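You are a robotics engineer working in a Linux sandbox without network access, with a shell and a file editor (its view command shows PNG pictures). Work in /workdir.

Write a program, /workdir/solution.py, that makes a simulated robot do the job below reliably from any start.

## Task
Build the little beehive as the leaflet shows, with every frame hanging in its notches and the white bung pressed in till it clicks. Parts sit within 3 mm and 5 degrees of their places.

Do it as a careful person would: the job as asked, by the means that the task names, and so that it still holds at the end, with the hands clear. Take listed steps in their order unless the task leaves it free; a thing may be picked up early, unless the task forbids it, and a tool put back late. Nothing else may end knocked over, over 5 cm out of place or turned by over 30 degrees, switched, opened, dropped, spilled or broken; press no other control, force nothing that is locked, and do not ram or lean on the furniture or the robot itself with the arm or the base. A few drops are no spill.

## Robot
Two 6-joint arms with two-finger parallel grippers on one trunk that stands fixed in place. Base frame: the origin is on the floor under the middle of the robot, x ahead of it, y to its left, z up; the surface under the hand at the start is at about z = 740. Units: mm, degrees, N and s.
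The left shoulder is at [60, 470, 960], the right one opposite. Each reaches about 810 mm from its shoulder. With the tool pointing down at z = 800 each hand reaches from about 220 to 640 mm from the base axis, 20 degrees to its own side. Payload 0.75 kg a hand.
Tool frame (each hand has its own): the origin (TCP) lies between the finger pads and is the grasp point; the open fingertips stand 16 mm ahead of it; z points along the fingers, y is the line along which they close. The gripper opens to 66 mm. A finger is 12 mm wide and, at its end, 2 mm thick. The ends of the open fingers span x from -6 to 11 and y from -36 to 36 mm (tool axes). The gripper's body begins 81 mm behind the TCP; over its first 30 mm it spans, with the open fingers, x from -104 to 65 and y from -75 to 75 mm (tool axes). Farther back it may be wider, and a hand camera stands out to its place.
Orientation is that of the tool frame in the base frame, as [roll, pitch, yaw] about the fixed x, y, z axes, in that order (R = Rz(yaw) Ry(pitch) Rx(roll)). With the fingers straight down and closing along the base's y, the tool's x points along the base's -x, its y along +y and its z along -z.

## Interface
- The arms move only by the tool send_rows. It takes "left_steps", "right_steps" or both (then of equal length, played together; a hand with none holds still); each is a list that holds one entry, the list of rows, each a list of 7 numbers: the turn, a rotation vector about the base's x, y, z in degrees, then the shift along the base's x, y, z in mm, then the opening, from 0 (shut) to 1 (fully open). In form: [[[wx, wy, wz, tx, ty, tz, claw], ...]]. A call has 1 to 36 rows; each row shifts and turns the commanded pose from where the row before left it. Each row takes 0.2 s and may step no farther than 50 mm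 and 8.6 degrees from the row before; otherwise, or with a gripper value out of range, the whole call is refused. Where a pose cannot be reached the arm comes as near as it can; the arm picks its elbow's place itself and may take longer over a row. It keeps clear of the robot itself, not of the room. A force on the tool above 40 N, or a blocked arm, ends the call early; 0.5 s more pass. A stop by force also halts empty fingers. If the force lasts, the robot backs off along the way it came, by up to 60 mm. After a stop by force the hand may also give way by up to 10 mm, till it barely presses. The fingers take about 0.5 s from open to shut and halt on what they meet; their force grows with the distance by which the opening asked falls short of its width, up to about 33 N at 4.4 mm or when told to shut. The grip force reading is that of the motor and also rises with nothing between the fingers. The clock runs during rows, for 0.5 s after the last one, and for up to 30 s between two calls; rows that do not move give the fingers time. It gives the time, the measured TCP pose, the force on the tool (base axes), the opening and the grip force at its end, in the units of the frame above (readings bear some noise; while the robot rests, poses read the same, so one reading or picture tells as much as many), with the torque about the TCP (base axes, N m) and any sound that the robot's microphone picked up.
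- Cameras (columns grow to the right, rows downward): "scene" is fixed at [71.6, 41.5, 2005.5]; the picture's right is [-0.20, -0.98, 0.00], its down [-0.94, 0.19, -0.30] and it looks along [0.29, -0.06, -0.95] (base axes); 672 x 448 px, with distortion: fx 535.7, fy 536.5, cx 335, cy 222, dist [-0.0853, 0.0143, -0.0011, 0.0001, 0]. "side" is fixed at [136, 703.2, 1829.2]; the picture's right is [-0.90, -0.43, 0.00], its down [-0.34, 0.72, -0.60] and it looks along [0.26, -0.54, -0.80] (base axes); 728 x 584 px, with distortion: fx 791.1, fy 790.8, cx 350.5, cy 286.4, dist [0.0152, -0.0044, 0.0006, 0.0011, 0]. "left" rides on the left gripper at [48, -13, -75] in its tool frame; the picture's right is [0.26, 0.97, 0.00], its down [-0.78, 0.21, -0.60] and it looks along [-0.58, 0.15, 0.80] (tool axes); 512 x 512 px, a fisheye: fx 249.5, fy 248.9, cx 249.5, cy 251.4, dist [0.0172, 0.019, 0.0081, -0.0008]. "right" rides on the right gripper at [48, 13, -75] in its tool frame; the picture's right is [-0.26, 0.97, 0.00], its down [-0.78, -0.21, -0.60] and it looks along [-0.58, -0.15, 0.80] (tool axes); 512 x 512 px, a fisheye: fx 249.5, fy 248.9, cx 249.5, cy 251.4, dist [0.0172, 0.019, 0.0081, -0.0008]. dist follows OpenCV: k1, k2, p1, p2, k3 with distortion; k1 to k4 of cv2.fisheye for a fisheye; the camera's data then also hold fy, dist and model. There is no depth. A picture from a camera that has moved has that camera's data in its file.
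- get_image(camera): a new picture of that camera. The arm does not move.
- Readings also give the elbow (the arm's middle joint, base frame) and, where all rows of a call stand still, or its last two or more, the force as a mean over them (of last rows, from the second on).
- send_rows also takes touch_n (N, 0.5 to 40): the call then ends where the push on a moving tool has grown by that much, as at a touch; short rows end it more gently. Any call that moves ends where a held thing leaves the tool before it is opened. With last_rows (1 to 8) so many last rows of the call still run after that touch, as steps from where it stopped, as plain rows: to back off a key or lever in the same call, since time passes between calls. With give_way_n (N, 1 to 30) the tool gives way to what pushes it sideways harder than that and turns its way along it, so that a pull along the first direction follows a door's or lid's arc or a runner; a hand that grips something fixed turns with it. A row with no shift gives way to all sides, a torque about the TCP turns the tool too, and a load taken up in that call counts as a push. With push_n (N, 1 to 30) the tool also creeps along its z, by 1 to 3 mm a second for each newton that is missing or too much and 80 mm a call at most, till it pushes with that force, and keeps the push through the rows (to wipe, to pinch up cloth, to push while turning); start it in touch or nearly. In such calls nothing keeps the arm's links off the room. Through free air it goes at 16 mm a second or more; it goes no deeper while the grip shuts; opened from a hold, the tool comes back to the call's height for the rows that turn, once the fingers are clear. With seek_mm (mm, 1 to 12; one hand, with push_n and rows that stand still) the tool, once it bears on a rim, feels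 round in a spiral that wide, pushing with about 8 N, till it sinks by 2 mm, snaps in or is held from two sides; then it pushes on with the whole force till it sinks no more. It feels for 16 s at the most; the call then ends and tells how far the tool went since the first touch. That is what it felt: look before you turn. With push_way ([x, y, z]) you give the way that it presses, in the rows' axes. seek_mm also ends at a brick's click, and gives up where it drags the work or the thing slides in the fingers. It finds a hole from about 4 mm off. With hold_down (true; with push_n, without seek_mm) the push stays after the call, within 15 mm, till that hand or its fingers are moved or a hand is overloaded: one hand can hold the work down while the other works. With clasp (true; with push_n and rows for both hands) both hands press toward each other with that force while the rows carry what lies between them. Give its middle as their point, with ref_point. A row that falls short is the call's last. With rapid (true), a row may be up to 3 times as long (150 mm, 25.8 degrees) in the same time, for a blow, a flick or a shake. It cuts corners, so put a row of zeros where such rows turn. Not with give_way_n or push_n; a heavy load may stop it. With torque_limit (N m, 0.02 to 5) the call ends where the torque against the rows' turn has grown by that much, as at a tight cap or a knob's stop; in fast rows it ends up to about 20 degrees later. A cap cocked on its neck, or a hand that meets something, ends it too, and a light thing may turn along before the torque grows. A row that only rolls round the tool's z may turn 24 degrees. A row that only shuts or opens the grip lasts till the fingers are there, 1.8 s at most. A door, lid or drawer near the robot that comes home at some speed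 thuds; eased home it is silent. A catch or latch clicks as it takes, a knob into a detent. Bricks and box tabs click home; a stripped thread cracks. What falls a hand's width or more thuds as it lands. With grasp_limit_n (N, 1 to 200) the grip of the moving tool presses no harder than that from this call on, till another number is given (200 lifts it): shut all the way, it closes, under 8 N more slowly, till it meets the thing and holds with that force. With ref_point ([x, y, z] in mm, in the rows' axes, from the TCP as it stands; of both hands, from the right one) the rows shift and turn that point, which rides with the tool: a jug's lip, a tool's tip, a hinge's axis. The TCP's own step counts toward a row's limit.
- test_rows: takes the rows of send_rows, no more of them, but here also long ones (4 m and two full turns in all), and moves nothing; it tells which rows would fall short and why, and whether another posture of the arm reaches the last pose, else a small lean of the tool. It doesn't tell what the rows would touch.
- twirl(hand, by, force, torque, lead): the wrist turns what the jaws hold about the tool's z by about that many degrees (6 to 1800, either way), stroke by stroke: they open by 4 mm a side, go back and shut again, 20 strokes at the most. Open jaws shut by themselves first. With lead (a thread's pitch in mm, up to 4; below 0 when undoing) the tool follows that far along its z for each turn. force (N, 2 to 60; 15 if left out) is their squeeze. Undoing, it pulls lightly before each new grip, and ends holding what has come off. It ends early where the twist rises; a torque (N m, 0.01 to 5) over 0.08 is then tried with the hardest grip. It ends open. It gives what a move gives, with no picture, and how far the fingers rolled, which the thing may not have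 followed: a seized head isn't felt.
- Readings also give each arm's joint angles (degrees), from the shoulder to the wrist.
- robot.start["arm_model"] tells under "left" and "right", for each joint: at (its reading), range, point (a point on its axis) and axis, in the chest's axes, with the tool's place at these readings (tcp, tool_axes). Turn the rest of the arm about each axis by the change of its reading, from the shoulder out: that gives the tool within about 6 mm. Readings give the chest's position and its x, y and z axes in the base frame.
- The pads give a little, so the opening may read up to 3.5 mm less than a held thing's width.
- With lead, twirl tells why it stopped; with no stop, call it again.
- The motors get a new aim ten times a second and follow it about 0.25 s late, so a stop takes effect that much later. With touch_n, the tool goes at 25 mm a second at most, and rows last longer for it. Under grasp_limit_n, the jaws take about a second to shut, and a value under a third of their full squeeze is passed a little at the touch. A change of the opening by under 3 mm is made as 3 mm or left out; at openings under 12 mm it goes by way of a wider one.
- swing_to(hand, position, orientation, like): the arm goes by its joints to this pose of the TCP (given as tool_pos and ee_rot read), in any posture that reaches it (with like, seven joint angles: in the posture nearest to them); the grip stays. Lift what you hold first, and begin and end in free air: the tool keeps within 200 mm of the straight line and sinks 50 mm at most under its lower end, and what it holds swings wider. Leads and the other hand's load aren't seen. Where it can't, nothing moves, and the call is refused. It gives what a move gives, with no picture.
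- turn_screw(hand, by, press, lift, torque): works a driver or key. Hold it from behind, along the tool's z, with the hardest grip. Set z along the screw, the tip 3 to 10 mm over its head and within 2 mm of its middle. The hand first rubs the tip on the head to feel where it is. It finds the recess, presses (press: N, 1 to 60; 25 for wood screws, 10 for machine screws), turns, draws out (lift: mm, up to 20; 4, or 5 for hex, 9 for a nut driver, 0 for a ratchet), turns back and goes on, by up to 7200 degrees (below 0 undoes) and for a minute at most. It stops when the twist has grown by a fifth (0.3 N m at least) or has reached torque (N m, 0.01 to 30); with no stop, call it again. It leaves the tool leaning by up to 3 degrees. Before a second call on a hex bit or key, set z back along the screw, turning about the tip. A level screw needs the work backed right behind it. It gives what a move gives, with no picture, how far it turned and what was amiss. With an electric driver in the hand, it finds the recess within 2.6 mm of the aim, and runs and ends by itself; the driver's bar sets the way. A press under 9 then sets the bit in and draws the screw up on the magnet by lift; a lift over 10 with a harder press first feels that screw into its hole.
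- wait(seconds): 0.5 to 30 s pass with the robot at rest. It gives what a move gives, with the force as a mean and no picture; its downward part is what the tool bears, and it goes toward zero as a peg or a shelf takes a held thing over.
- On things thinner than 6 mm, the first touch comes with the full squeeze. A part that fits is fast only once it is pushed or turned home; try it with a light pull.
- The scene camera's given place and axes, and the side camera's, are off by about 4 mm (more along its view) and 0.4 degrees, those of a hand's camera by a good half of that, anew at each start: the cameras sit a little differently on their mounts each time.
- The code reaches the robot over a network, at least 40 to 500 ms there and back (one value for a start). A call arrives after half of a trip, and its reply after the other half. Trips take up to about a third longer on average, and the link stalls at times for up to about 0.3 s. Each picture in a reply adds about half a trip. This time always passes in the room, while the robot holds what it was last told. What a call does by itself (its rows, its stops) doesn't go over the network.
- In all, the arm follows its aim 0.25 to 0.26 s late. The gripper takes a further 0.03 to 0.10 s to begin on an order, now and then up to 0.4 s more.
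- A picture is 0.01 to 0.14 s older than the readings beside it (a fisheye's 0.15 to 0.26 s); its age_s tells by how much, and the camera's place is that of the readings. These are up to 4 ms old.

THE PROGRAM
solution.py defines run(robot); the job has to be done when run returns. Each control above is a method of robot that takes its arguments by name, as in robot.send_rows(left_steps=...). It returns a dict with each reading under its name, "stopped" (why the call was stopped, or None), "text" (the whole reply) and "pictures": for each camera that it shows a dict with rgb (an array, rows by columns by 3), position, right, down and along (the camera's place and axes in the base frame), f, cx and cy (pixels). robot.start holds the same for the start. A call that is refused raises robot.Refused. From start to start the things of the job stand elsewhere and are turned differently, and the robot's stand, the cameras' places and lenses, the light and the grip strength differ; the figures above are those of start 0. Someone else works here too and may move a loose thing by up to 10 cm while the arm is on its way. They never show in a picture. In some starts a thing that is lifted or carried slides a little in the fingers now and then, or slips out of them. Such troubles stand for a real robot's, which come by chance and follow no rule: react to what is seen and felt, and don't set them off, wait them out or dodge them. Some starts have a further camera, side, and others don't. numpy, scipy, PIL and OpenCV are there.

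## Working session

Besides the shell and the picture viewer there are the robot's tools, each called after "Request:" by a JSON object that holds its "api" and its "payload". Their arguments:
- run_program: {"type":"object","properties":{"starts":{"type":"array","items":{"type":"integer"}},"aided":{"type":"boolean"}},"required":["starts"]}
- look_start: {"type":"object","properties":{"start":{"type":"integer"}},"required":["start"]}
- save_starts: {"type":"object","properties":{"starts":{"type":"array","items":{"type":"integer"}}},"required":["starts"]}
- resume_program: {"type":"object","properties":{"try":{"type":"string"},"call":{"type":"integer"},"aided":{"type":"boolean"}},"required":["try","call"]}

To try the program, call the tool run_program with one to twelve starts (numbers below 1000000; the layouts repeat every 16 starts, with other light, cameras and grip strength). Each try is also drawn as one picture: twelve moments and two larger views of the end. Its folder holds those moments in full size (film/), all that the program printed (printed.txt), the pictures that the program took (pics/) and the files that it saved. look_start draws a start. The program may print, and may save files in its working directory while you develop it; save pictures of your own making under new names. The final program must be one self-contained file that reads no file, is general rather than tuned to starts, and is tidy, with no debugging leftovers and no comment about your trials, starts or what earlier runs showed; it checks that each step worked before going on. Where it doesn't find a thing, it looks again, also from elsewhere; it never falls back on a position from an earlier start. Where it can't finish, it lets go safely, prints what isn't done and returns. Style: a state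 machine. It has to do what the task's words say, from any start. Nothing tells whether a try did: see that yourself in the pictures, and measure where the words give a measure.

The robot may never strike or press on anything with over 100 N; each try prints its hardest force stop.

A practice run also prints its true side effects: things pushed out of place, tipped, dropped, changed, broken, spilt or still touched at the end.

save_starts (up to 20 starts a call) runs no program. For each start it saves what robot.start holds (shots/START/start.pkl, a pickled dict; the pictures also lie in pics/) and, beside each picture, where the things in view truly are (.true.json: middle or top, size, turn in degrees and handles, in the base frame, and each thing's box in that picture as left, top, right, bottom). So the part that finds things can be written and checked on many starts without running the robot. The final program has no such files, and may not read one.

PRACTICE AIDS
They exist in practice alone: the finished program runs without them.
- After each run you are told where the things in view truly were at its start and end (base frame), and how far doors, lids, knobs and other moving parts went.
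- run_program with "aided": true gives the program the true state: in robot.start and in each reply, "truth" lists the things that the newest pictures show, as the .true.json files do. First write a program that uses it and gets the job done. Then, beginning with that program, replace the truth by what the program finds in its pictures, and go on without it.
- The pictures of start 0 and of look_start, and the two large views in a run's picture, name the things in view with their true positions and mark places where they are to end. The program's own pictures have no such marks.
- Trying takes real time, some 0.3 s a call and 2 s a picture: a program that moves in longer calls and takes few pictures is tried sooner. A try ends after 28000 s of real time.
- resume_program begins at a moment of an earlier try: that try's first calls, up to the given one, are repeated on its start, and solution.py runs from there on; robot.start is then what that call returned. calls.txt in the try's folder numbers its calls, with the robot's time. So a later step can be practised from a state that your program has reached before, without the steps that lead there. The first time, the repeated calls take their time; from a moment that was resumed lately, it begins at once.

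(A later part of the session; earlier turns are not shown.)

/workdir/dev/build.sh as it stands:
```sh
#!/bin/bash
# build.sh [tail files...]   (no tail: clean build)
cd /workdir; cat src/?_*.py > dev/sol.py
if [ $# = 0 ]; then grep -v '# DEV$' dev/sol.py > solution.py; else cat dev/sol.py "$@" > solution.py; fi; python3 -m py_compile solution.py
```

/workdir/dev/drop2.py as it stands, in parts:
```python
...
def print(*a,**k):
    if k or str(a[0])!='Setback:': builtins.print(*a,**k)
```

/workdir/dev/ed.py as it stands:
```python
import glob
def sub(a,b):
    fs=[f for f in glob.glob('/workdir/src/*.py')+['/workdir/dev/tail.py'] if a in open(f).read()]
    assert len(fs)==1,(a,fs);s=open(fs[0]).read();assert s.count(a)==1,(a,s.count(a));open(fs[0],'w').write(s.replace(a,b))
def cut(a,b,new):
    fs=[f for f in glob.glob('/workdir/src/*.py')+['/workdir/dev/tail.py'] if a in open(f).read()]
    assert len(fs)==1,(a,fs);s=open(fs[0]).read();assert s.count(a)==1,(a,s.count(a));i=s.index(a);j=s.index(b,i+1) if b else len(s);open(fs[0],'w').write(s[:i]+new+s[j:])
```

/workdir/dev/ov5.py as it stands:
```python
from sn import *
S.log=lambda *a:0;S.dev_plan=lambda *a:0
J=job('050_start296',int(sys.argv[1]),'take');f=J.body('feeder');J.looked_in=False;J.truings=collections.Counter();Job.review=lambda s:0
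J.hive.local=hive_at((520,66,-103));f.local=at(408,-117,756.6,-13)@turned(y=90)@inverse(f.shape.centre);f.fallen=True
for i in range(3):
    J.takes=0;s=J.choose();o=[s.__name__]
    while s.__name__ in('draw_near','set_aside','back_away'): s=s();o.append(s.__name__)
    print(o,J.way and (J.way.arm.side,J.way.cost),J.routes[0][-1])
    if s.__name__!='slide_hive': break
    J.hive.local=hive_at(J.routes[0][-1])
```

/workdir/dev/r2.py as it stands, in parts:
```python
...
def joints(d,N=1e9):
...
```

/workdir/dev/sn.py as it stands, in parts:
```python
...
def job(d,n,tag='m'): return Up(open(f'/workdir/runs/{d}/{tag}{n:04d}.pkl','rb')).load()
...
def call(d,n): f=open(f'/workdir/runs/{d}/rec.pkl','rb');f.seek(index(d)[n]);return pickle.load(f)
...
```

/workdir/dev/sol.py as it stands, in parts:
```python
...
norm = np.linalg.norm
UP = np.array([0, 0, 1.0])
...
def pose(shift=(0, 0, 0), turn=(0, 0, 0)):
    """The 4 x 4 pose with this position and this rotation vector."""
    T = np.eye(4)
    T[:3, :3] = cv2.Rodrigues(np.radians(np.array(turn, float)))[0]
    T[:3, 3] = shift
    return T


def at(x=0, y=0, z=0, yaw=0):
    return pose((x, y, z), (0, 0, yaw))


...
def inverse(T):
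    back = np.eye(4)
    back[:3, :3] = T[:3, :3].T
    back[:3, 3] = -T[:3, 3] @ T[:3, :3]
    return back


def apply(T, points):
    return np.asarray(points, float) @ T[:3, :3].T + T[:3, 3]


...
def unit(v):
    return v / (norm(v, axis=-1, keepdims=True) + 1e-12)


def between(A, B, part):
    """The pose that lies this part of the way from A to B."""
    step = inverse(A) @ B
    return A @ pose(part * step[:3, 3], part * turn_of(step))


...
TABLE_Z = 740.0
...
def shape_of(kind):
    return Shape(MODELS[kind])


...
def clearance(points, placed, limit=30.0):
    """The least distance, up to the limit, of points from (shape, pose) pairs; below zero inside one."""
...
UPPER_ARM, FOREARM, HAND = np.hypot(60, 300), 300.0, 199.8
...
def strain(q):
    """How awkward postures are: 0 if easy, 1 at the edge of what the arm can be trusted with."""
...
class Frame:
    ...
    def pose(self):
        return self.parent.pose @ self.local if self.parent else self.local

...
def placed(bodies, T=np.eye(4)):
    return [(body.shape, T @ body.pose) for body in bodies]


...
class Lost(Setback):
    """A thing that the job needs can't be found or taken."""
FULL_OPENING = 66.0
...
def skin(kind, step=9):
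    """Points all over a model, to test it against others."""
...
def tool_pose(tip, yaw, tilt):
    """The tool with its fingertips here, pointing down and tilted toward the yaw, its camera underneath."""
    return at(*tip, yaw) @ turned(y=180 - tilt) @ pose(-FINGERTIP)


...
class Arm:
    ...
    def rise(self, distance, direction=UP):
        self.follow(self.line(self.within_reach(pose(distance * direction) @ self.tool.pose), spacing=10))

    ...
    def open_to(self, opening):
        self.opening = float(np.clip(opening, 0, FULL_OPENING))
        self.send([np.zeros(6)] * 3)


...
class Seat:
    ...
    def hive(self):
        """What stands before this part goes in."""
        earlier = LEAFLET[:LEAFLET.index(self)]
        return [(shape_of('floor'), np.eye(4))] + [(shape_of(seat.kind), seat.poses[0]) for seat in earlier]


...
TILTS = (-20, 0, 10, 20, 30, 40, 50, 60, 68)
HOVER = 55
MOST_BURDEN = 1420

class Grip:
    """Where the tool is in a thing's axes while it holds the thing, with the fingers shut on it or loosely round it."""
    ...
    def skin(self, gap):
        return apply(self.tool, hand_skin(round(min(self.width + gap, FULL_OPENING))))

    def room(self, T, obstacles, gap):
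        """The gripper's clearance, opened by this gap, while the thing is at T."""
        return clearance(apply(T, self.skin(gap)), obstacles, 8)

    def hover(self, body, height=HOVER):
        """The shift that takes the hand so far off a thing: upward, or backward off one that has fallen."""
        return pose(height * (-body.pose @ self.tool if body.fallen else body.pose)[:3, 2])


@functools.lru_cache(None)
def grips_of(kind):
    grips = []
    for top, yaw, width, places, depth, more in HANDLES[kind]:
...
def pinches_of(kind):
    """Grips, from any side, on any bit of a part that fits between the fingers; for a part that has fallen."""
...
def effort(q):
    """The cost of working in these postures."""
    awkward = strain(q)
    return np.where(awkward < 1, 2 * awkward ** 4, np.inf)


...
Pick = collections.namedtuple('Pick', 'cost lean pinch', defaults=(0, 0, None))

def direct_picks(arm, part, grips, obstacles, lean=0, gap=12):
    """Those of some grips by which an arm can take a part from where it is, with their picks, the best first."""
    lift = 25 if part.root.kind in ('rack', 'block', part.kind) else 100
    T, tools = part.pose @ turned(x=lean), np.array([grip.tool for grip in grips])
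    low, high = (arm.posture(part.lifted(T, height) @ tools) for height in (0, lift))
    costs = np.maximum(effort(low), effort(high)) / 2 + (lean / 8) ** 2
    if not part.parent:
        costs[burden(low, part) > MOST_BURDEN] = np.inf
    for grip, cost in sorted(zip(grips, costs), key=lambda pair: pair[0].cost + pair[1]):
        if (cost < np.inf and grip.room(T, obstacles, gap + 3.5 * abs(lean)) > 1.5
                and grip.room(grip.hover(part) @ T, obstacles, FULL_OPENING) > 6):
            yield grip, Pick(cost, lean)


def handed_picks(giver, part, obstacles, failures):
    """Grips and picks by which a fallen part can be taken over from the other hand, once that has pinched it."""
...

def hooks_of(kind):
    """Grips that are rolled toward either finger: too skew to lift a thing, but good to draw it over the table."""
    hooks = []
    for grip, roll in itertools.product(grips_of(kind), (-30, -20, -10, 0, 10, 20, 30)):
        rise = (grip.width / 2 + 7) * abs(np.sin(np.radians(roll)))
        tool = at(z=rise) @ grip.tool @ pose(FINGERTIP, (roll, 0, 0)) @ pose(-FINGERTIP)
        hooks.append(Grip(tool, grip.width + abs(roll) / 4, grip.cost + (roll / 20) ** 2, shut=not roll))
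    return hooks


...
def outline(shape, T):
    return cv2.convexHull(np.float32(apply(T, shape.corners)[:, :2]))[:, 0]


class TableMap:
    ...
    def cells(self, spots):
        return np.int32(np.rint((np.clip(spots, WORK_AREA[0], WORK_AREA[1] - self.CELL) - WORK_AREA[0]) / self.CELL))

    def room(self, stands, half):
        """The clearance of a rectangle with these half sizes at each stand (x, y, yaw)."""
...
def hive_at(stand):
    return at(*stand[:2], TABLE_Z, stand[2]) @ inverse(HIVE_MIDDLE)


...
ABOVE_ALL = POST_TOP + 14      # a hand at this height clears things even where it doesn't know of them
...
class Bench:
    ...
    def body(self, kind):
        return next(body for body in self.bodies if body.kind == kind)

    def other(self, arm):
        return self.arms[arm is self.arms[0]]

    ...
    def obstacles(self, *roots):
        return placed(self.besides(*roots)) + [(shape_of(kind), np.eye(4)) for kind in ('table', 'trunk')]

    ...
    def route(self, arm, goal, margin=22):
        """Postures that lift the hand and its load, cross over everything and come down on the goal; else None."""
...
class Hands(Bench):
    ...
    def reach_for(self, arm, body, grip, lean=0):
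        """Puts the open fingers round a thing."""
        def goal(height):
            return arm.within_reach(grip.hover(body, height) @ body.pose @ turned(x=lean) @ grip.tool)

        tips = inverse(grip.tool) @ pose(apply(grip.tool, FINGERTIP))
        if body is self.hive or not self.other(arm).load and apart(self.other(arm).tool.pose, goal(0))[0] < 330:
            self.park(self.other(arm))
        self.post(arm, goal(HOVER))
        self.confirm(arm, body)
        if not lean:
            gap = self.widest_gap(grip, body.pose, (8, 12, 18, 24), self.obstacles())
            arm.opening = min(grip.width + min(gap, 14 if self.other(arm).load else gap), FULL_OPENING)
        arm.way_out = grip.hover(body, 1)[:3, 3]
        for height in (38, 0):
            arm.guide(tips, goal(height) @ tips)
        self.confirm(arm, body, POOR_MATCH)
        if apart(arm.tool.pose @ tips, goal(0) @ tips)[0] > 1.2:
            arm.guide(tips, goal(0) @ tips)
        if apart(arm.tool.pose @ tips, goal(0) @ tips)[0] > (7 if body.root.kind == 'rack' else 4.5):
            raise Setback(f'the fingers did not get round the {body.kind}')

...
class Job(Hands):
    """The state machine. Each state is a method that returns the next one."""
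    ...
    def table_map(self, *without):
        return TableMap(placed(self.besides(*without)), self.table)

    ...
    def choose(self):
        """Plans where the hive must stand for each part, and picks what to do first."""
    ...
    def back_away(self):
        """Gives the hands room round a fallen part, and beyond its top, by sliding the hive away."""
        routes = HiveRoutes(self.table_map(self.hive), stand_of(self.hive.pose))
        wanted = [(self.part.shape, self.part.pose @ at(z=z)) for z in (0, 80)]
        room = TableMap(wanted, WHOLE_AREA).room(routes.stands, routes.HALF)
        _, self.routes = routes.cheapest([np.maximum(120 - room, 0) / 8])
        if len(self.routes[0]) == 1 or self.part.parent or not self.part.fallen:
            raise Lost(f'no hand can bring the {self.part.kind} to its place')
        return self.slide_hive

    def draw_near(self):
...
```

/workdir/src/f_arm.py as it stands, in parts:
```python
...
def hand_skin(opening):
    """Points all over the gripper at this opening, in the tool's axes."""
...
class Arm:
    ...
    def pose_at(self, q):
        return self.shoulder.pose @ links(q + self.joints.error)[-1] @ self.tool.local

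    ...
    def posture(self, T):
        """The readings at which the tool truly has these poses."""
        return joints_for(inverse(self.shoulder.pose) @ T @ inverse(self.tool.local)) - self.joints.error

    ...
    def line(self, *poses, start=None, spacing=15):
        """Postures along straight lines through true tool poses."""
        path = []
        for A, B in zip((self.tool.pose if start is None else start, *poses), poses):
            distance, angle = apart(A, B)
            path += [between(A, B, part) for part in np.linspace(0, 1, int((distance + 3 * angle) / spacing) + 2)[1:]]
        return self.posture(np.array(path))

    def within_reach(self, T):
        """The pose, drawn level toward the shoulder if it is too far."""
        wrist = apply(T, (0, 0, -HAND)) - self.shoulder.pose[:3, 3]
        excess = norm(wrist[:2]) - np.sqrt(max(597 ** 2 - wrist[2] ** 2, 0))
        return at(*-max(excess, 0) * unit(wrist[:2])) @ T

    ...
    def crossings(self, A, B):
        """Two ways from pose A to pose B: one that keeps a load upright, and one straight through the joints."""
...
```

```bash
cd /workdir; grep -n "def crossings" -A22 src/f_arm.py; grep -n "def within_reach" -A16 src/f_arm.py; grep -n "^def strain" -A14 src/f_arm.py;  grep -n "def line" -A14 src/f_arm.py; cd dev; cat > t7.py <<'E'
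from sn import *
S.log=lambda *a:0
J=job('060_start35',511,'take');arm=J.way.arm;g=J.way.grip;b=J.part
G=arm.within_reach(g.hover(b,HOVER)@b.pose@g.tool)
print('goal',G[:3,3],G[:3,2],G[:3,0],arm.posture(G),strain(arm.posture(G)),'at part',arm.posture(b.pose@g.tool))
print('now',arm.joints.reading)
pts=hand_skin(66);things=J.obstacles(arm.tool,J.other(arm).tool)
for h in (ABOVE_ALL,165,205,250,135,30):
    A,B=(arm.within_reach(at(z=max(0,TABLE_Z+h-apply(T,pts)[:,2].min()))@T) for T in (arm.tool.pose,G))
    down=arm.line(G,start=B,spacing=30)
    print(h,B[:3,3],'down strain',strain(down).max(),'jump',abs(np.diff(down,axis=0)).max() if len(down)>1 else 0)
    for c in arm.crossings(A,B):
        print('    cross',strain(c).max(),abs(np.diff(c,axis=0)).max(),min(clearance(apply(arm.pose_at(q),pts),things,22) for q in c))
E
OMP_NUM_THREADS=1 python3 t7.py
```

```text
215:    def crossings(self, A, B):
216-        """Two ways from pose A to pose B: one that keeps a load upright, and one straight through the joints."""
217-        first, last = self.posture(A), self.posture(B)
218-        change = abs(last - first)
219-        parts = np.linspace(0, 1, int(max(norm(change[:3] / (4.2, 4.2, 6.5)), norm(change[3:]) / 8)) + 2)
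220-        straight = first + parts[:, None] * (last - first)
221-        headings = [wrap(yaw_of(T @ turned(z=90)) - 90 - q[0]) + q[0] for T, q in ((A, first), (B, last))]
222-        upright, ends = [], [turned(z=-heading) @ T for heading, T in zip(headings, (A, B))]
223-        for part, q in zip(parts, straight):
224-            T = turned(z=np.interp(part, (0, 1), headings)) @ between(*ends, part)
225-            T[:3, 3] = apply(self.pose_at(q), (0, 0, -HAND)) + HAND * T[:3, 2]
226-            upright.append(T)
227-        return self.posture(np.array(upright)), straight
228-
229-    def step_to(self, frame, goal):
230-        """The posture that brings a pose riding with the tool near its goal, sparing the joints that stick most."""
231-        tolerance = np.array([0.4, 0.4, 1.0, 0.6, 0.6, 0.25])
232-        miss, options = inverse(frame) @ goal, []
233-        miss = np.r_[miss[:3, 3], turn_of(miss)] / tolerance
234-        for shoulder, elbow in itertools.product((0, 1), repeat=2):
235-            J = adjoint(inverse(frame)) @ self.joints.own_motion() / tolerance[:, None] * (1, shoulder, elbow, 1, 1, 1)
236-            step = np.linalg.solve(J.T @ J + 0.1 * np.eye(6), J.T @ miss)
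237-            options.append((norm(miss - J @ step) ** 2 + 1.5 * shoulder + 0.8 * elbow, step))
197:    def within_reach(self, T):
198-        """The pose, drawn level toward the shoulder if it is too far."""
199-        wrist = apply(T, (0, 0, -HAND)) - self.shoulder.pose[:3, 3]
200-        excess = norm(wrist[:2]) - np.sqrt(max(597 ** 2 - wrist[2] ** 2, 0))
201-        return at(*-max(excess, 0) * unit(wrist[:2])) @ T
202-
203-    def eased(self, T):
204-        """The tool pose, swivelled round the pads as little as the arm needs to take it up."""
205-        poses = np.array([T @ PAD @ turned(y=angle) @ inverse(PAD) for angle in sorted(range(-12, 13), key=abs)])
206-        return poses[np.maximum(strain(self.posture(poses)), 1.08).argmin()]
207-
208-    def can_follow(self, path):
209-        """Whether postures are safe to pass; a nearly straight wrist is, so long as no joint has to whirl."""
210-        q = np.vstack([self.joints.reading, path])
211-        smooth = q[1:, 4].min() > 4 and abs(np.diff(q, axis=0)).max() < 25
212-        q[:, 4] = np.maximum(q[:, 4], 14)
213-        return smooth and strain(q[1:]).max() < max(1.18, strain(q[0]))
189:    def line(self, *poses, start=None, spacing=15):
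190-        """Postures along straight lines through true tool poses."""
191-        path = []
192-        for A, B in zip((self.tool.pose if start is None else start, *poses), poses):
193-            distance, angle = apart(A, B)
194-            path += [between(A, B, part) for part in np.linspace(0, 1, int((distance + 3 * angle) / spacing) + 2)[1:]]
195-        return self.posture(np.array(path))
196-
197-    def within_reach(self, T):
198-        """The pose, drawn level toward the shoulder if it is too far."""
199-        wrist = apply(T, (0, 0, -HAND)) - self.shoulder.pose[:3, 3]
200-        excess = norm(wrist[:2]) - np.sqrt(max(597 ** 2 - wrist[2] ** 2, 0))
201-        return at(*-max(excess, 0) * unit(wrist[:2])) @ T
202-
203-    def eased(self, T):
goal [ 312.1 -236.9  802.4] [ 0.7  0.1 -0.7] [-0.7 -0.2 -0.7] [  60.8   15.1  146.0 -107.0   33.3  155.4] 1.6044020785632829 at part [  54.5   26.7  139.8 -121.6   34.0  165.6]
now [ 33.2 -19.0 142.9   5.3  26.2  -4.2]
152 [ 312.1 -236.9  909.8] down strain 1.6044020785632829 jump 13.236122021021345
    cross 0.6592437603288351 8.156028588500192 22
    cross 0.41770990655418333 6.435495626546128 22
165 [ 312.1 -236.9  922.8] down strain 1.6044020785632829 jump 11.855339361557299
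    cross 0.6060641615559258 8.146404207524483 22
    cross 0.4129806236107542 6.522001242550061 22
205 [ 312.1 -236.9  962.8] down strain 1.604402078563281 jump 13.177664614674654
    cross 0.17561837077757927 7.326225975229324 22
    cross 0.14247240018760152 6.451897224733926 22
250 [ 312.1 -236.9 1007.8] down strain 1.6044020785632802 jump 14.511612940509337
    cross 0.0 7.131106446897725 22
    cross 0.0 6.580892045958848 22
135 [ 312.1 -236.9  892.8] down strain 1.6044020785632802 jump 11.181562567807589
    cross 0.7271696434778699 8.450430533237935 22
    cross 0.41770990655418333 6.479652060705419 22
30 [ 312.1 -236.9  802.4] down strain 1.6044020785632829 jump 0
    cross 1.6044020785633146 11.349146499570267 17.8676325981156
    cross 1.6044020785632829 6.38236859636973 17.867632598116415
```

```bash
cd /workdir; grep -n "^def strain" -B8 -A14 src/*.py | cut -d- -f3- | cut -c1-130; grep -n "def guide" -A32 src/f_arm.py; grep -n "def rise" -A12 src/f_arm.py
```

```text
    outward, across, up = c * T[..., 0, :] + s * T[..., 1, :], c * T[..., 1, :] - s * T[..., 0, :], T[..., 2, :]
    c, s = np.cos(slope + bend)[..., None], np.sin(slope + bend)[..., None]
    under, ahead = c * outward - s * up, s * outward + c * up
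    q = (waist, slope, bend, np.arctan2(across[..., 2], under[..., 2]), np.arccos(np.clip(ahead[..., 2], -1, 1)),
         np.arctan2(ahead[..., 1], -ahead[..., 0]))
    return np.degrees(np.stack(q, -1)) + (0, -ELBOW_SET, ELBOW_SET, 0, 0, 0)


src/c_belief.py:35:def strain(q):
    """How awkward postures are: 0 if easy, 1 at the edge of what the arm can be trusted with."""
    easy = np.array([(-100, -60, 60, -130, 35, -135), (100, 60, 135, 130, 108, 135)])
    edge = np.array([(-130, -85, 28, -166, 14, -166), (130, 68, 155, 166, 122, 166)])
    bent = np.maximum((q - easy[0]) / (edge[0] - easy[0]), (q - easy[1]) / (edge[1] - easy[1])).max(-1)
    waist, upper, lower = np.radians([q[..., 0], q[..., 1] + ELBOW_SET, q[..., 1] + q[..., 2]])
    wrist = UPPER_ARM * np.exp(1j * upper) + FOREARM * np.exp(1j * lower)
    off_trunk = np.hypot(np.maximum(wrist.imag * np.cos(waist) - 55, 0), np.maximum(wrist.real + 35, 0))
    return np.maximum(np.maximum(bent, (120 - off_trunk) / 35), 0)


# ---------------------------------------------------------------------------------------------------- belief

class Belief:
    """A Kalman filter over small corrections, six numbers each, to a tree of frames."""
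240:    def guide(self, local, goal, free=True, insist=False, within=0.6):
241-        """Moves an upright frame that rides with the tool straight to a goal. Insisting adds to the last push."""
242-        friction = self.learnt, self.drift
243-        if self.load and not free:
244-            goal = self.eased(goal @ inverse(local)) @ local
245-        for attempt in range(4 if free else 1):
246-            frame = self.tool.pose @ local
247-            (distance, angle), miss = apart(frame, goal), (goal - frame)[:3, 3]
248-            if attempt and miss[2] < -6:        # something is in the way
249-                self.learnt, self.drift = friction
250-                return
251-            if attempt and norm(miss / (within, within, 2.5)) < 1 and angle < 1:
252-                return
253-            far = distance + 3 * angle > 8
254-            path = self.line(goal @ inverse(local), spacing=8) if far else [self.step_to(frame, goal)]
255-            if not self.can_follow(path):
256-                raise Setback(f'the {self.side} arm is at the end of its reach')
257-            self.follow(path, None if free else self.urge + insist * (path[-1] - self.joints.reading))
258-
259-    def push(self, local, goal, least=-np.inf):
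260-        """Pushes a frame that rides with the tool down on a goal, harder and harder, till something has clicked
261-        and the push has reached the least force."""
262-        for _ in range(20):
263-            if self.clicks and self.force[2] >= least or norm(self.force) > 34:
264-                return
265-            height = (self.tool.pose @ local - goal)[2, 3]
266-            self.guide(local, at(z=max(height - 3, -5)) @ goal, free=False, insist=True)
267-
268-    def rise(self, distance, direction=UP):
269-        self.follow(self.line(self.within_reach(pose(distance * direction) @ self.tool.pose), spacing=10))
270-
271-    def holds(self):
272-        return self.width > max(self.grip.width - 5, 0.5)
268:    def rise(self, distance, direction=UP):
269-        self.follow(self.line(self.within_reach(pose(distance * direction) @ self.tool.pose), spacing=10))
270-
271-    def holds(self):
272-        return self.width > max(self.grip.width - 5, 0.5)
273-
274-    def open_to(self, opening):
275-        self.opening = float(np.clip(opening, 0, FULL_OPENING))
276-        self.send([np.zeros(6)] * 3)
```

```bash
cd /workdir/dev; export OMP_NUM_THREADS=1 OPENBLAS_NUM_THREADS=1; python3 - <<'E'
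from ed import *
sub('''        """The shift that takes the hand so far off a thing: upward, or backward off one that has fallen."""
        return pose(height * (-body.pose @ self.tool if body.fallen else body.pose)[:3, 2])
''','''        """The shift that takes the hand so far off a thing: upward, or backward off one that has fallen.
        A fallen feeder is pinched so shallowly that the hand can soon rise."""
        if not body.fallen:
            return pose(height * body.pose[:3, 2])
        back = min(height, JUST_CLEAR) if body.kind == 'feeder' else height
        return pose((height - back) * UP - back * (body.pose @ self.tool)[:3, 2])
''')
sub('HOVER = 55\n','HOVER, JUST_CLEAR = 55, 16\n')
sub('''                and grip.room(grip.hover(part) @ T, obstacles, FULL_OPENING) > 6):
            yield grip, Pick(cost, lean)
''','''                and grip.room(grip.hover(part) @ T, obstacles, FULL_OPENING) > 6):
            approach = (arm.within_reach(grip.hover(part, height) @ T @ grip.tool) for height in (JUST_CLEAR, HOVER))
            if not part.fallen or all(strain(arm.posture(tool)) < 1.12 for tool in approach):
                yield grip, Pick(cost, lean)
''')
sub('        for height in (38, 0):\n','        for height in (38, JUST_CLEAR, 0) if body.fallen else (38, 0):\n')
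E
./build.sh dev/tail.py; cat > t8.py <<'E'
from sn import *
S.log=lambda *a:0;S.dev_plan=lambda *a:0
J=job('060_start35',510,'choose');Job.review=lambda s:0
for i in range(3):
    J.takes=0;s=J.choose();o=[s.__name__]
    while s.__name__ in('draw_near','set_aside','back_away'): s=s();o.append(s.__name__)
    print(o,J.way and (J.way.arm.side,J.way.cost),J.routes[0][-1])
    if s.__name__!='slide_hive': break
    J.hive.local=hive_at(J.routes[0][-1])
arm=J.way.arm if not J.way.pick.pinch else J.other(J.way.arm);g=J.way.pick.pinch or J.way.grip;b=J.part
G=arm.within_reach(g.hover(b,HOVER)@b.pose@g.tool);arm.opening=66
print(G[:3,3],G[:3,2],J.route(arm,G) is not None,[strain(arm.posture(g.hover(b,h)@b.pose@g.tool)) for h in (0,16,38,55)],[g.room(g.hover(b,h)@b.pose,placed([b]),12) for h in (0,8,16,27,38,55)],g.room(g.hover(b,55)@b.pose,placed([b]),66))
E
python3 t8.py 2>&1 | tail -5; python3 ov5.py 351 2>&1 | tail -3
```

```text
['draw_near', 'set_aside', 'take'] ('right', np.float64(2.0053157915524844)) [ 445.8    0.6 -116.3]
[ 337.1 -231.5  810.5] [ 0.6  0.1 -0.8] True [np.float64(0.4263262034603815), np.float64(0.5633744244942221), np.float64(0.4952407551832793), np.float64(0.514735309213599)] [np.float64(1.282318830441696), np.float64(2.4304411928436953), np.float64(3.596753292593513), np.float64(2.180682070617377), 8, 8] 8
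['draw_near', 'set_aside', 'back_away', 'slide_hive'] None [580.0  66.0 -50.5]
['draw_near', 'set_aside', 'take'] ('right', np.float64(1.8173016554379775)) [580.0  66.0 -50.5]
```

```bash
cd /workdir/dev; export OMP_NUM_THREADS=1 OPENBLAS_NUM_THREADS=1; sed -i "s/510,'choose'/511,'draw_near'/" t8.py; echo "print(b.pose, g.tool[:3,3], np.degrees(np.arccos(-g.tool[2,2])))" >> t8.py; python3 t8.py 2>&1 | tail -8
```

```text
['draw_near', 'set_aside', 'take'] ('right', np.float64(2.0075062229435807)) [ 445.8    0.6 -116.3]
[ 337.2 -231.7  810.5] [ 0.6  0.1 -0.8] True [np.float64(0.4264110570419213), np.float64(0.5608080670598883), np.float64(0.4980464285080671), np.float64(0.5190455022937722)] [np.float64(1.2823188304416817), np.float64(2.4304411928437717), np.float64(3.596753292593458), np.float64(2.1791234371884074), 8, 8] 8
[[  -0.0   -0.2   -1.0  436.1]
 [  -0.0    1.0   -0.2 -211.0]
 [   1.0    0.0   -0.0  756.5]
 [   0.0    0.0    0.0    1.0]] [ 2.3 -0.0 91.6] 53.983841394870346
```

Request:
{"api": "resume_program", "payload": {"try": "053_start35", "call": 498, "aided": true}}

```text
start 35: the program ran to its end; ended at 1577 s after 151 calls; force stops 0; side effects: none; picture: runs/061_start35/film.png
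truly, at the start (base frame, mm): hive floor middle [489.0, -54.0, 809.0], turned -85.0 degrees; notched side wall middle [531.0, 281.0, 798.0], turned -90.0 degrees; notched side wall middle [583.0, 281.0, 798.0], turned -90.0 degrees; end wall middle [479.0, 213.0, 798.0], turned -90.0 degrees; entrance wall middle [475.0, 349.0, 798.0], turned -90.0 degrees; wax frame middle [331.0, 352.0, 808.0], turned -78.0 degrees; wax frame middle [341.0, 309.0, 808.0], turned -78.0 degrees; wax frame middle [350.0, 267.0, 808.0], turned -78.0 degrees; wax frame middle [360.0, 224.0, 808.0], turned -78.0 degrees; queen excluder middle [369.0, 181.0, 802.0], turned -78.0 degrees; candy feeder middle [325.0, -167.0, 782.0], turned 128.0 degrees; entrance gate middle [281.0, 57.0, 770.0], turned -68.0 degrees; crown board middle [312.0, -415.0, 751.0], turned -80.0 degrees; hive roof middle [512.0, -428.0, 768.0], turned 90.0 degrees; feed hole bung middle [298.0, -258.0, 750.0], turned -82.0 degrees; small parts block middle [301.0, 35.0, 753.0], turned -68.0 degrees
truly, at the end (base frame, mm): hive floor middle [440.0, -3.0, 809.0], turned -117.0 degrees; notched side wall middle [375.0, 6.0, 802.0], turned -117.0 degrees; notched side wall middle [487.0, -48.0, 802.0], turned -117.0 degrees; end wall middle [383.0, -116.0, 802.0], turned -27.0 degrees; entrance wall middle [481.0, 79.0, 802.0], turned 153.0 degrees; wax frame middle [331.0, 352.0, 808.0], turned -78.0 degrees; wax frame middle [341.0, 309.0, 808.0], turned -78.0 degrees; wax frame middle [350.0, 267.0, 808.0], turned -78.0 degrees; wax frame middle [360.0, 224.0, 808.0], turned -78.0 degrees; queen excluder middle [369.0, 181.0, 802.0], turned -78.0 degrees; candy feeder middle [386.0, -222.0, 757.0],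 turned -172.0 degrees; entrance gate middle [487.0, 91.0, 778.0], turned 153.0 degrees; crown board middle [312.0, -415.0, 751.0], turned -80.0 degrees; hive roof middle [512.0, -428.0, 768.0], turned 90.0 degrees; feed hole bung middle [298.0, -258.0, 750.0], turned -82.0 degrees
Setback: the right arm stopped: right hand out of reach, approached as far as the arm can
Setback: the right arm stopped: right hand out of reach, approached as far as the arm can
Setback: the right arm stopped: right hand out of reach, approached as far as the arm can
Setback: the right arm stopped: right hand out of reach, approached as far as the arm can
Setback: the right arm stopped: right hand out of reach, approached as far as the arm can
Setback: the right arm stopped: right hand out of reach, approached as far as the arm can
Setback: the right arm stopped: right hand out of reach, approached as far as the arm can
Setback: the right arm stopped: right hand out of reach, approached as far as the arm can
Setback: the right arm stopped: right hand out of reach, approached as far as the arm can
Setback: the right arm stopped: right hand out of reach, approached as far as the arm can
Setback: the right arm stopped: right hand out of reach, approached as far as the arm can
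Not fitted: feeder, excluder, frame, frame, frame, frame, crown board, bung, roof
```

```bash
cd /workdir; cut -c1-170 runs/061_start35/log.txt | grep -v "look\|VOTE" | sed -n 8,26p; sed -n 1,24p runs/061_start35/calls.txt | tail -12| cut -c1-200; cd dev;  cat > t9.py <<'E'
from sn import *
for n in range(511,519):
    name,kw,r=call('061_start35',n)
    if name=='send_rows':
        print(n,len(list(kw.values())[0][0]),r['stopped'],r['right_tool_pos'],r['right_joint angles'],r['right_contact_force'],r['right_elbow'])
        if r['stopped']: print(r['text'][:600]);print(np.array(kw['right_steps'][0])[-4:])
    else: print(n,name)
E
python3 t9.py; sed -n 1,30p ../src/c_belief.py
```

```text
510 t1110 == draw_near feeder 
510 t1110 == set_aside feeder 
510 t1110 == take feeder right grip [ 1.4 -0.0 91.0] tilt 53 lean 0 slide 0 cost 1.7
511 t1152    >> {'right hand out of reach, approached as far as the arm can': "row 35 (row 35: the arm would meet the robot's body; short by 6.0 mm and 0.0 degrees)"}
511 t1152 TROUBLE the right arm stopped: right hand out of reach, approached as far as the arm can
511 t1152 == recover feeder 
515 t1159 == choose feeder 
516 t1159 == draw_near feeder 
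516 t1159 == set_aside feeder 
516 t1159 == take feeder right grip [ 2.3 -0.0 91.6] tilt 54 lean 0 slide 0 cost 2.0
519 t1167    >> {'right hand out of reach, approached as far as the arm can': "row 3 (row 3: the arm would meet the robot's body; short by 7.0 mm and 0.0 degrees)"}
519 t1167 TROUBLE the right arm stopped: right hand out of reach, approached as far as the arm can
519 t1167 == recover feeder 
523 t1173 == choose feeder 
524 t1173 == draw_near feeder 
524 t1173 == set_aside feeder 
524 t1173 == take feeder right grip [ 3.1 -0.0 91.7] tilt 56 lean 0 slide 0 cost 2.1
527 t1182    >> {'right hand out of reach, approached as far as the arm can': "row 2 (row 2: the arm would meet the robot's body; short by 4.0 mm and 0.0 degrees)"}
527 t1182 TROUBLE the right arm stopped: right hand out of reach, approached as far as the arm can
13 35.9 s get_image
14 36.4 s get_image
15 44.8 s send_rows
16 46.2 s send_rows
17 46.5 s get_image
18 50.2 s send_rows
19 50.6 s get_image
20 55.3 s send_rows
21 55.5 s get_image
22 56.1 s get_image
23 70.4 s send_rows
24 70.7 s get_image
511 36 None [331.6, -240.3, 815.0] [53.8, 12.2, 0.0, 140.4, -92.1, 24.8, -47.1] [1.2, -0.7, 3.1] [132.0, -372.0, 1241.1]
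512 1 None [331.3, -240.6, 814.2] [53.9, 12.2, 0.0, 140.4, -91.9, 24.8, -47.0] [0.2, -1.6, -1.6] [132.0, -372.0, 1241.1]
513 3 None [331.3, -240.6, 814.2] [53.9, 12.2, 0.0, 140.4, -91.9, 24.8, -47.0] [0.3, -1.1, -0.4] [132.0, -372.0, 1241.1]
514 10 None [330.0, -240.9, 857.7] [54.1, 3.3, 0.0, 139.3, -70.6, 26.5, -70.5] [-0.6, -1.9, -2.0] [105.0, -408.0, 1255.8]
515 swing_to
516 get_image
517 12 None [329.4, -239.2, 812.4] [53.7, 12.3, 0.0, 140.0, -88.9, 23.7, -50.3] [0.1, 0.1, 1.9] [132.1, -372.1, 1241.1]
518 get_image


# ---------------------------------------------------------------------------------------------------- kinematics

SHOULDER = {'left': (60, 470, 960), 'right': (60, -470, 960)}
UPPER_ARM, FOREARM, HAND = np.hypot(60, 300), 300.0, 199.8
ELBOW_SET = np.degrees(np.arctan2(60, 300))
JOINT_OFFSETS = ((0, 0, 0), (0, 0, 0), (60, 0, 300), (0, 0, FOREARM), (0, 0, 0), (0, 0, HAND))
JOINT_AXES = np.eye(3)[[2, 1, 1, 2, 1, 2]]
CAMERA_MOUNT = {'left': at(47.8, -13.4, -75.5, -104.83) @ turned(x=36.63) @ turned(z=180),
                'right': at(48.1, 12.6, -75.05, -75.17) @ turned(x=36.63) @ turned(z=180)}


def links(q):
    """The poses of an arm's six links, seen from its shoulder; the last one is the tool's."""
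    return list(itertools.accumulate(map(pose, JOINT_OFFSETS, JOINT_AXES * np.asarray(q)[:, None]), np.matmul))


def joints_for(T):
    """Joint angles for tool poses seen from the shoulder; the arm is straight where one is too far."""
    x, y, z = np.moveaxis(T[..., :3, 3] - HAND * T[..., :3, 2], -1, 0)
    cosine = (x * x + y * y + z * z - UPPER_ARM ** 2 - FOREARM ** 2) / (2 * UPPER_ARM * FOREARM)
    bend = np.arccos(np.clip(cosine, -1, 1))
    slope = np.arctan2(np.hypot(x, y), z) - np.arctan2(FOREARM * np.sin(bend), UPPER_ARM + FOREARM * np.cos(bend))
    waist = np.arctan2(y, x)
    c, s = np.cos(waist)[..., None], np.sin(waist)[..., None]
    outward, across, up = c * T[..., 0, :] + s * T[..., 1, :], c * T[..., 1, :] - s * T[..., 0, :], T[..., 2, :]
    c, s = np.cos(slope + bend)[..., None], np.sin(slope + bend)[..., None]
    under, ahead = c * outward - s * up, s * outward + c * up
    q = (waist, slope, bend, np.arctan2(across[..., 2], under[..., 2]), np.arccos(np.clip(ahead[..., 2], -1, 1)),
```

```bash
cd /workdir; grep -n "'trunk'\|'feeder'\|'hand'" src/b_kit.py src/i_bench.py src/h_plan.py| cut -c1-220; grep -n "def hand_skin" -B1 -A16 src/b_kit.py; sed -n 1,75p src/h_plan.py; grep -n "def obstacles" -A4 src/i_bench.py; cd dev; cat > t10.py <<'E'
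from sn import *
J=job('061_start35',510,'take');arm=J.way.arm
for n in range(511,650):
    name,kw,r=call('061_start35',n)
    if name=='send_rows' and 'robot\'s body' in r['text']:
        T=pose(r['right_tool_pos'],Rotation.from_euler('xyz',r['right_ee_rot'],degrees=True).as_rotvec(degrees=True));P=apply(T,hand_skin(66))
        print(n,T[:3,3],T[:3,2],T[:3,0],P[P[:,0].argmin()],apply(T,(0,0,-HAND)))
E
python3 t10.py
```

```text
src/b_kit.py:73:    'feeder': [box('orange', (14.1, 16.6), 53.7, (0, 84), 'x'), box('orange', 14.1, (51.5, 53.7), (0, 84), 'y'),
src/b_kit.py:90:    'trunk': [box('robot', 135, 560, (0, 930)), box('robot', 155, 560, (0, 905))],
src/i_bench.py:11:    'crown board': [], 'feeder': [], 'floor': [], 'block': [('gate', at(-27.5, 0, 4))], 'bung': [],
src/i_bench.py:70:        return placed(self.besides(*roots)) + [(shape_of(kind), np.eye(4)) for kind in ('table', 'trunk')]
src/i_bench.py:116:        feeder, votes = self.body('feeder'), 0
src/i_bench.py:252:                if part.kind == 'feeder':
src/i_bench.py:293:        hands = [(shape_of('hand'), T) for T in (self.other(arm).tool.pose, *keep_from)]
src/i_bench.py:320:        hand = [(shape_of('hand'), other.pose)] + placed(self.group(other))


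# ---------------------------------------------------------------------------------------------------- planning

HIVE_MIDDLE = at(x=-20)


def outline(shape, T):
    return cv2.convexHull(np.float32(apply(T, shape.corners)[:, :2]))[:, 0]


class TableMap:
    """How far each spot lies from some (shape, pose) pairs, and from just beyond the table's edge."""
    CELL = 2.0

    def __init__(self, obstacles, table):
        free = np.zeros(np.int32(np.ptp(WORK_AREA, axis=0) / self.CELL)[::-1], np.uint8)
        cv2.fillConvexPoly(free, self.cells(table), 1)
        free = cv2.dilate(free, np.ones((11, 11)))
        for shape, T in obstacles:
            cv2.fillConvexPoly(free, self.cells(outline(shape, T)), 0)
        self.distance = (ndimage.distance_transform_edt(free) - ndimage.distance_transform_edt(1 - free)) * self.CELL

    def cells(self, spots):
        return np.int32(np.rint((np.clip(spots, WORK_AREA[0], WORK_AREA[1] - self.CELL) - WORK_AREA[0]) / self.CELL))

    def room(self, stands, half):
        """The clearance of a rectangle with these half sizes at each stand (x, y, yaw)."""
        grid = np.array(list(itertools.product(*(np.linspace(-h, h, int(h / 8) + 2) for h in half))))
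        grid = grid[(abs(grid) == half).any(1) | (np.arange(len(grid)) % 3 == 0)]
        cos, sin = np.cos(np.radians(stands[:, 2])), np.sin(np.radians(stands[:, 2]))
        least = np.inf
        for x, y in grid:
            i, j = self.cells(stands[:, :2] + np.c_[cos * x - sin * y, sin * x + cos * y]).T
            least = np.minimum(least, self.distance[j, i])
        return least


class HiveRoutes:
    """All stands (x, y, yaw) of the hive's middle on a grid, and the cost of sliding it between them."""
    AXES = (np.arange(310, 721, 10.0), np.arange(-330, 201, 10.0), np.arange(-180, 180, 7.5))
    HALF = (139, 74)
    SHIFT_COST = 1.5

    def __init__(self, table, start):
        axes = [axis + value - axis[abs(axis - value).argmin()] for axis, value in zip(self.AXES, start)]
        stands = np.stack(np.meshgrid(*axes, indexing='ij'), -1)
        room = table.room(stands.reshape(-1, 3), self.HALF).reshape(stands.shape[:3])
        free = room >= min(5, table.room(start[None], self.HALF)[0] - 1)
        self.stands, self.toll = stands[free], 1 + np.maximum(0, 16 - room[free]) ** 2 / 30
        self.here = norm(self.stands - start, axis=1).argmin()
        number = np.pad(np.where(free, np.cumsum(free).reshape(free.shape) - 1, -1), ((1, 1), (1, 1), (0, 0)),
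                        constant_values=-1)
        joins = []
        for step in list(itertools.product((-1, 0, 1), repeat=3))[:13]:
            other = np.roll(number, step, (0, 1, 2))
            a, b = number[(number >= 0) & (other >= 0)], other[(number >= 0) & (other >= 0)]
            joins.append((norm(np.multiply(step, (0.04, 0.04, 0.1))) * (self.toll[a] + self.toll[b]) / 2, a, b))
        cost, a, b = map(np.concatenate, zip(*joins))
        count = len(self.stands)
        self.graph = sparse.csr_matrix((np.r_[cost, cost], (np.r_[a, b], np.r_[b, a])), (count, count + 1))

    def cheapest(self, costs):
        """The least total of steps that have these costs by stand, and the route that leads to each step."""
        ahead, count, choices = 0, len(self.stands), []
        for number, cost in reversed(list(enumerate(costs))):
            staying = ahead + np.minimum(cost, OUT_OF_REACH) + 0.01
            graph = sparse.vstack([self.graph * (1 + 0.04 * number), sparse.csr_matrix(np.r_[staying, 0])])
            moving, toward = csgraph.dijkstra(graph, indices=count, return_predecessors=True)
            ahead = np.minimum(staying, moving[:count] + self.SHIFT_COST)
            choices.insert(0, (ahead < staying, toward))
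        path, routes = [self.here], []
        for moves, toward in choices:
            path = path[-1:]
            while moves[path[0]] and toward[path[-1]] != count:
69:    def obstacles(self, *roots):
70-        return placed(self.besides(*roots)) + [(shape_of(kind), np.eye(4)) for kind in ('table', 'trunk')]
71-
72-    # ------------------------------------------------------------------------------------------------ looking
73-
511 [ 331.6 -240.3  815.0] [ 0.6  0.1 -0.8] [0.8 0.1 0.6] [ 154.6 -241.2  856.3] [ 213.2 -260.3  974.7]
519 [ 329.1 -239.4  809.9] [ 0.6  0.1 -0.8] [0.8 0.1 0.6] [ 153.3 -240.5  856.1] [ 215.2 -259.1  972.9]
527 [ 330.0 -240.3  807.6] [ 0.6  0.1 -0.8] [0.8 0.1 0.6] [ 155.4 -240.4  858.0] [ 220.0 -258.7  973.3]
548 [ 329.8 -237.8  804.9] [ 0.6  0.1 -0.8] [0.8 0.1 0.6] [ 155.0 -239.1  854.8] [ 219.3 -257.4  970.2]
556 [ 329.9 -239.2  801.6] [ 0.5  0.1 -0.8] [0.8 0.1 0.5] [ 155.9 -238.7  854.1] [ 221.8 -256.9  968.7]
564 [ 329.6 -238.2  807.3] [ 0.6  0.1 -0.8] [0.8 0.1 0.6] [ 154.2 -238.9  855.0] [ 217.1 -257.6  971.3]
585 [ 329.9 -237.9  798.5] [ 0.5  0.1 -0.8] [0.8 0.1 0.5] [ 156.7 -238.6  853.4] [ 224.3 -256.1  967.1]
597 [ 327.7 -242.0  794.1] [ 0.5  0.1 -0.9] [0.9 0.1 0.5] [ 156.2 -243.1  854.2] [ 227.4 -256.6  966.3]
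609 [ 329.6 -239.5  794.1] [ 0.5  0.1 -0.9] [0.9 0.1 0.5] [ 157.8 -237.6  853.4] [ 228.1 -254.7  965.5]
631 [ 328.2 -239.6  808.2] [ 0.6  0.1 -0.8] [0.8 0.1 0.6] [ 152.7 -240.7  855.3] [ 215.1 -259.1  971.8]
643 [ 329.6 -239.2  793.8] [ 0.5  0.1 -0.9] [0.9 0.1 0.5] [ 158.1 -238.0  854.0] [ 229.1 -255.2  965.7]
```

```bash
cd /workdir; sed -n 1,25p src/a_base.py | cut -c1-140; grep -n "def tool_pose" -A6 src/*.py | cut -d- -f3-; grep -n "^FINGERTIP\|^PAD" src/*.py;  grep -n "^def clearance" -A10 src/*.py | cut -d- -f3-; grep -n "^def margin_in" -A6 src/*.py | cut -d- -f3-; grep -n "^class Body" -A32 src/c_belief.py | cut -d- -f2-; sed -n 222,256p src/i_bench.py
```

```text
"""Builds the little beehive with two arms, in the order of its leaflet.

Pictures are matched against box models of the kit. One Kalman filter holds where every part is and how far the
arms and cameras are from their readings. The hive is slid over the table to where an arm can reach the next seat,
each part is steered into its seat by sight, and it is checked there before the next one is taken.
Units: mm, degrees, N.
"""
import collections
import functools
import itertools

import cv2
import numpy as np
from scipy import linalg, ndimage, sparse, spatial
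from scipy.sparse import csgraph
from scipy.spatial.transform import Rotation

norm = np.linalg.norm
UP = np.array([0, 0, 1.0])


# ---------------------------------------------------------------------------------------------------- geometry

def pose(shift=(0, 0, 0), turn=(0, 0, 0)):
    """The 4 x 4 pose with this position and this rotation vector."""
src/f_arm.py:51:def tool_pose(tip, yaw, tilt):
    """The tool with its fingertips here, pointing down and tilted toward the yaw, its camera underneath."""
    return at(*tip, yaw) @ turned(y=180 - tilt) @ pose(-FINGERTIP)


def burden(q, load):
    """A measure of the torque that an arm in these postures and its load put on the shoulder."""
src/f_arm.py:14:FINGERTIP = np.array([3.4, 0, 15.7])
src/f_arm.py:15:PAD = pose(FINGERTIP - (0, 0, 8))
src/b_kit.py:189:def clearance(points, placed, limit=30.0):
    """The least distance, up to the limit, of points from (shape, pose) pairs; below zero inside one."""
    for shape, T in placed:
        local = (points - T[:3, 3]) @ T[:3, :3]
        reach = max(limit, 0)
        local = local[((local > shape.bounds[0] - reach) & (local < shape.bounds[1] + reach)).all(1)]
        if len(local):
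            limit = min(limit, shape.distances(local).min())
    return limit
src/e_find.py:50:def margin_in(hull, spots, margin):
    """Which spots lie so far inside a convex outline."""
    inward = unit(np.roll(hull, -1, 0) - hull)[:, ::-1] * (-1, 1)
    return (spots @ inward.T - (hull * inward).sum(1)).min(1) > margin


class Finder:
138:class Body(Frame):
    """A thing of the kit. Of its edge samples, the last picture should have shown so many, and this part did match."""

    def __init__(self, belief, kind, parent=None, local=None, spread=(0,) * 6):
        super().__init__(belief, parent, at(z=TABLE_Z) if local is None else local, spread)
        self.kind, self.shape, self.home = kind, shape_of(kind), (self.parent, self.local)
        self.found, self.fallen, self.shown, self.match = False, False, 0, 0

    @property
    def root(self):
        return self.parent.root if isinstance(self.parent, Body) else self

    def lifted(self, T, height):
        """A part is drawn out of its slot along its own z, and picked straight up if it has fallen."""
        return at(z=height) @ T if self.fallen else T @ at(z=height)


def shown(bodies):
    return sum(body.shown for body in bodies)


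def agreement(bodies):
    """What part of the edges of some bodies the last picture confirmed."""
    return sum(body.match * body.shown for body in bodies) / max(shown(bodies), 1)


def placed(bodies, T=np.eye(4)):
    return [(body.shape, T @ body.pose) for body in bodies]
        for y, x in itertools.product((0, 250, -250, -500), (380, 600)):
            arm = self.nearest_arm((x, y, TABLE_Z))
            self.post(arm, self.view_of(arm, np.array([x, y, TABLE_Z + 100]), root))
            if self.find(self.look([arm]), [root]) and confirmed():
                return
        is_part = any(seat.kind == root.kind for seat in LEAFLET)
        root.local, root.fallen, root.found = last, is_part, root.found and not is_part
        raise Lost(f'the {root.kind} is nowhere to be seen')

    def trace(self, part):
        """Searches round where a fallen part was, with one more view each time, till it is clear how it lies."""
        part.found, finder = False, FallFinder(part, self.besides(part), self.rng)
        self.park_both()
        for picture in map(self.picture, self.fixed_cameras):
            self.match(picture)
            finder.clues.append(Clues(picture, finder.others, self.table))
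        part.local = finder.by_colour()[0]
        for number, bearing in enumerate((90, -90, 0, 45, -45, 120, -120)):
            spot = (part.pose @ part.shape.centre)[:3, 3]
            side = apply(turned(z=bearing), unit(self.nearest_arm(spot).shoulder.pose[:3, 3] - spot))
            arm = self.nearest_arm(spot + 150 * side)
            self.post(arm, self.view_of(arm, spot, part, side=2 * side[:2], nearest=150 + int(part.shape.size / 4)))
            for body in self.besides(self.hive):
                knocked = clearance(spot[None], placed([body]), 100) < 100
                body.loosen(3 * knocked * (IN_STAND if body.parent else ON_TABLE))
            finder.clues.append(Clues(self.look([arm]), finder.others, self.table))
            match = finder.settle() if number else 0
            dev_trace(self, finder, match)  # DEV
            if number > 1 and match > 0.78 - 0.045 * number:
                part.found = True
                if part.kind == 'feeder':
                    self.orient_feeder([clues.picture for clues in finder.clues])
                self.note_rest(part)
                break
        return part.found
```

```bash
cd /workdir/dev; export OMP_NUM_THREADS=1 OPENBLAS_NUM_THREADS=1; python3 - <<'E'
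from ed import *
sub('''                and grip.room(grip.hover(part) @ T, obstacles, FULL_OPENING) > 6):
            approach = (arm.within_reach(grip.hover(part, height) @ T @ grip.tool) for height in (JUST_CLEAR, HOVER))
            if not part.fallen or all(strain(arm.posture(tool)) < 1.12 for tool in approach):
                yield grip, Pick(cost, lean)
''','''                and grip.room(grip.hover(part) @ T, obstacles, FULL_OPENING) > 6
                and (not part.fallen or can_approach(arm, part, grip))):
            yield grip, Pick(cost, lean)
''')
sub('''def direct_picks(''','''def can_approach(arm, part, grip):
    """Whether the arm can come at a fallen part along a grip's line, well clear of the trunk."""
    tools = [arm.within_reach(grip.hover(part, height) @ part.pose @ grip.tool) for height in (JUST_CLEAR, HOVER)]
    hand, trunk = hand_skin(FULL_OPENING), [(shape_of('trunk'), np.eye(4))]
    return all(strain(arm.posture(T)) < 1.12 and clearance(apply(T, hand), trunk) > 20 for T in tools)


def direct_picks(''')
sub('''def hooks_of(kind):''','''def shoves_of(part):
    """Straight pushes on a lying part's sides: the fingertips' first and last pose, and where the part comes to lie."""
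    (x, y), size, yaw = cv2.minAreaRect(outline(part.shape, part.pose))
    for side, offset, distance in itertools.product(range(4), (-0.7, 0, 0.7), (45, 70)):
        length, width = np.roll(size, side) / 2
        lever = offset * width
        touch = at(x, y, TABLE_Z + 16, yaw + 90 * side) @ at(-length, lever)
        turn = -np.degrees(distance * lever / (lever ** 2 + (length ** 2 + width ** 2) / 3.5))
        tips = np.array([touch @ at(-25), touch @ at(distance - 6)])
        yield tips, touch @ at(distance, yaw=turn) @ inverse(touch) @ part.pose


def hooks_of(kind):''')
sub('''        if len(self.routes[0]) == 1 or self.part.parent or not self.part.fallen:
            raise Lost(f'no hand can bring the {self.part.kind} to its place')
        return self.slide_hive
''','''        if self.part.parent or not self.part.fallen or len(self.routes[0]) == 1 and self.part.kind != 'feeder':
            raise Lost(f'no hand can bring the {self.part.kind} to its place')
        return self.slide_hive if len(self.routes[0]) > 1 else self.shove

    def shove(self):
        """Pushes a feeder that lies on its side round with the shut fingers, to where it can be pinched."""
        part, moved, options = self.part, copy.copy(self.part), []
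        table, obstacles = self.table_map(part), self.obstacles(part)
        for tips, moved.local in shoves_of(part):
            swept = [apply(between(part.pose, moved.pose, share), skin(part.kind)) for share in (0.5, 1)]
            if table.distance[tuple(table.cells(np.vstack(swept)[:, :2]).T[::-1])].min() < 4:
                continue
            pinches = [pair for arm in self.arms
                       for pair in itertools.islice(direct_picks(arm, moved, pinches_of(part.kind), obstacles), 1)]
            prospect = min((pinch.cost + pick.cost for pinch, pick in pinches), default=np.inf)
            for arm, yaw, tilt in itertools.product(self.arms, range(0, 360, 45), (0, 15, 30)):
                tools = tips @ tool_pose((0, 0, 0), yaw, tilt)
                cost = prospect + effort(arm.posture(tools)).max() + tilt / 30
                if cost < np.inf and all(clearance(apply(T, hand_skin(24)), obstacles) > 12 for T in tools):
                    options.append((cost, arm, tools))
        if not options:
            raise Lost(f'no hand can get hold of the {part.kind}')
        _, arm, tools = min(options, key=lambda option: option[0])
        self.setbacks += 1
        self.reach_for(arm, part, Grip(inverse(part.pose) @ tools[0], 0))
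        self.resume, way = self.seek, (tools[1] - tools[0])[:3, 3]
        arm.open_to(0)
        arm.rise(norm(way), unit(way))
        arm.rise(8, -unit(way))
        arm.rise(45)
        return self.seek
''')
sub('import collections\n','import collections\nimport copy\n')
E
./build.sh dev/tail.py; cat > t8.py <<'E'
from sn import *
import time
S.log=lambda *a:0;S.dev_plan=lambda *a:0;Job.review=lambda s:0
class Done(Exception): pass
def rf(s,arm,b,g): G=b.pose@g.tool;arm.opening=66;print('   shove',arm.side,G[:3,3],G[:3,2],s.route(arm,g.hover(b)@G) is not None);raise Done
Job.reach_for=rf
for yaw in map(float,sys.argv[1:]):
  J=job('060_start35',510,'choose');f=J.part;C=pose((f.pose@f.shape.centre)[:3,3]);f.local=C@at(yaw=yaw)@inverse(C)@f.pose;t=time.time()
  try:
   for i in range(3):
    J.takes=0;s=J.choose();o=[s.__name__]
    while s.__name__ in('draw_near','set_aside','back_away','shove'): s=s();o.append(s.__name__)
    print(yaw,o,J.way and (J.way.arm.side,J.way.cost),J.routes[0][-1])
    if s.__name__!='slide_hive': break
    J.hive.local=hive_at(J.routes[0][-1])
  except (Done,Lost) as e: print(yaw,o,repr(e),round(time.time()-t))
E
python3 t8.py 0 2>&1 | tail -5 & python3 t8.py 180 2>&1 | tail -5; wait
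```

```text
0.0 ['draw_near', 'set_aside', 'take'] ('right', np.float64(4.257786480149974)) [ 445.8    0.6 -116.3]
180.0 ['draw_near', 'set_aside', 'back_away', 'slide_hive'] None [ 516.1   60.7 -168.7]
180.0 ['draw_near', 'set_aside', 'take'] ('right', np.float64(2.416930989760097)) [ 516.1   60.7 -168.7]
```

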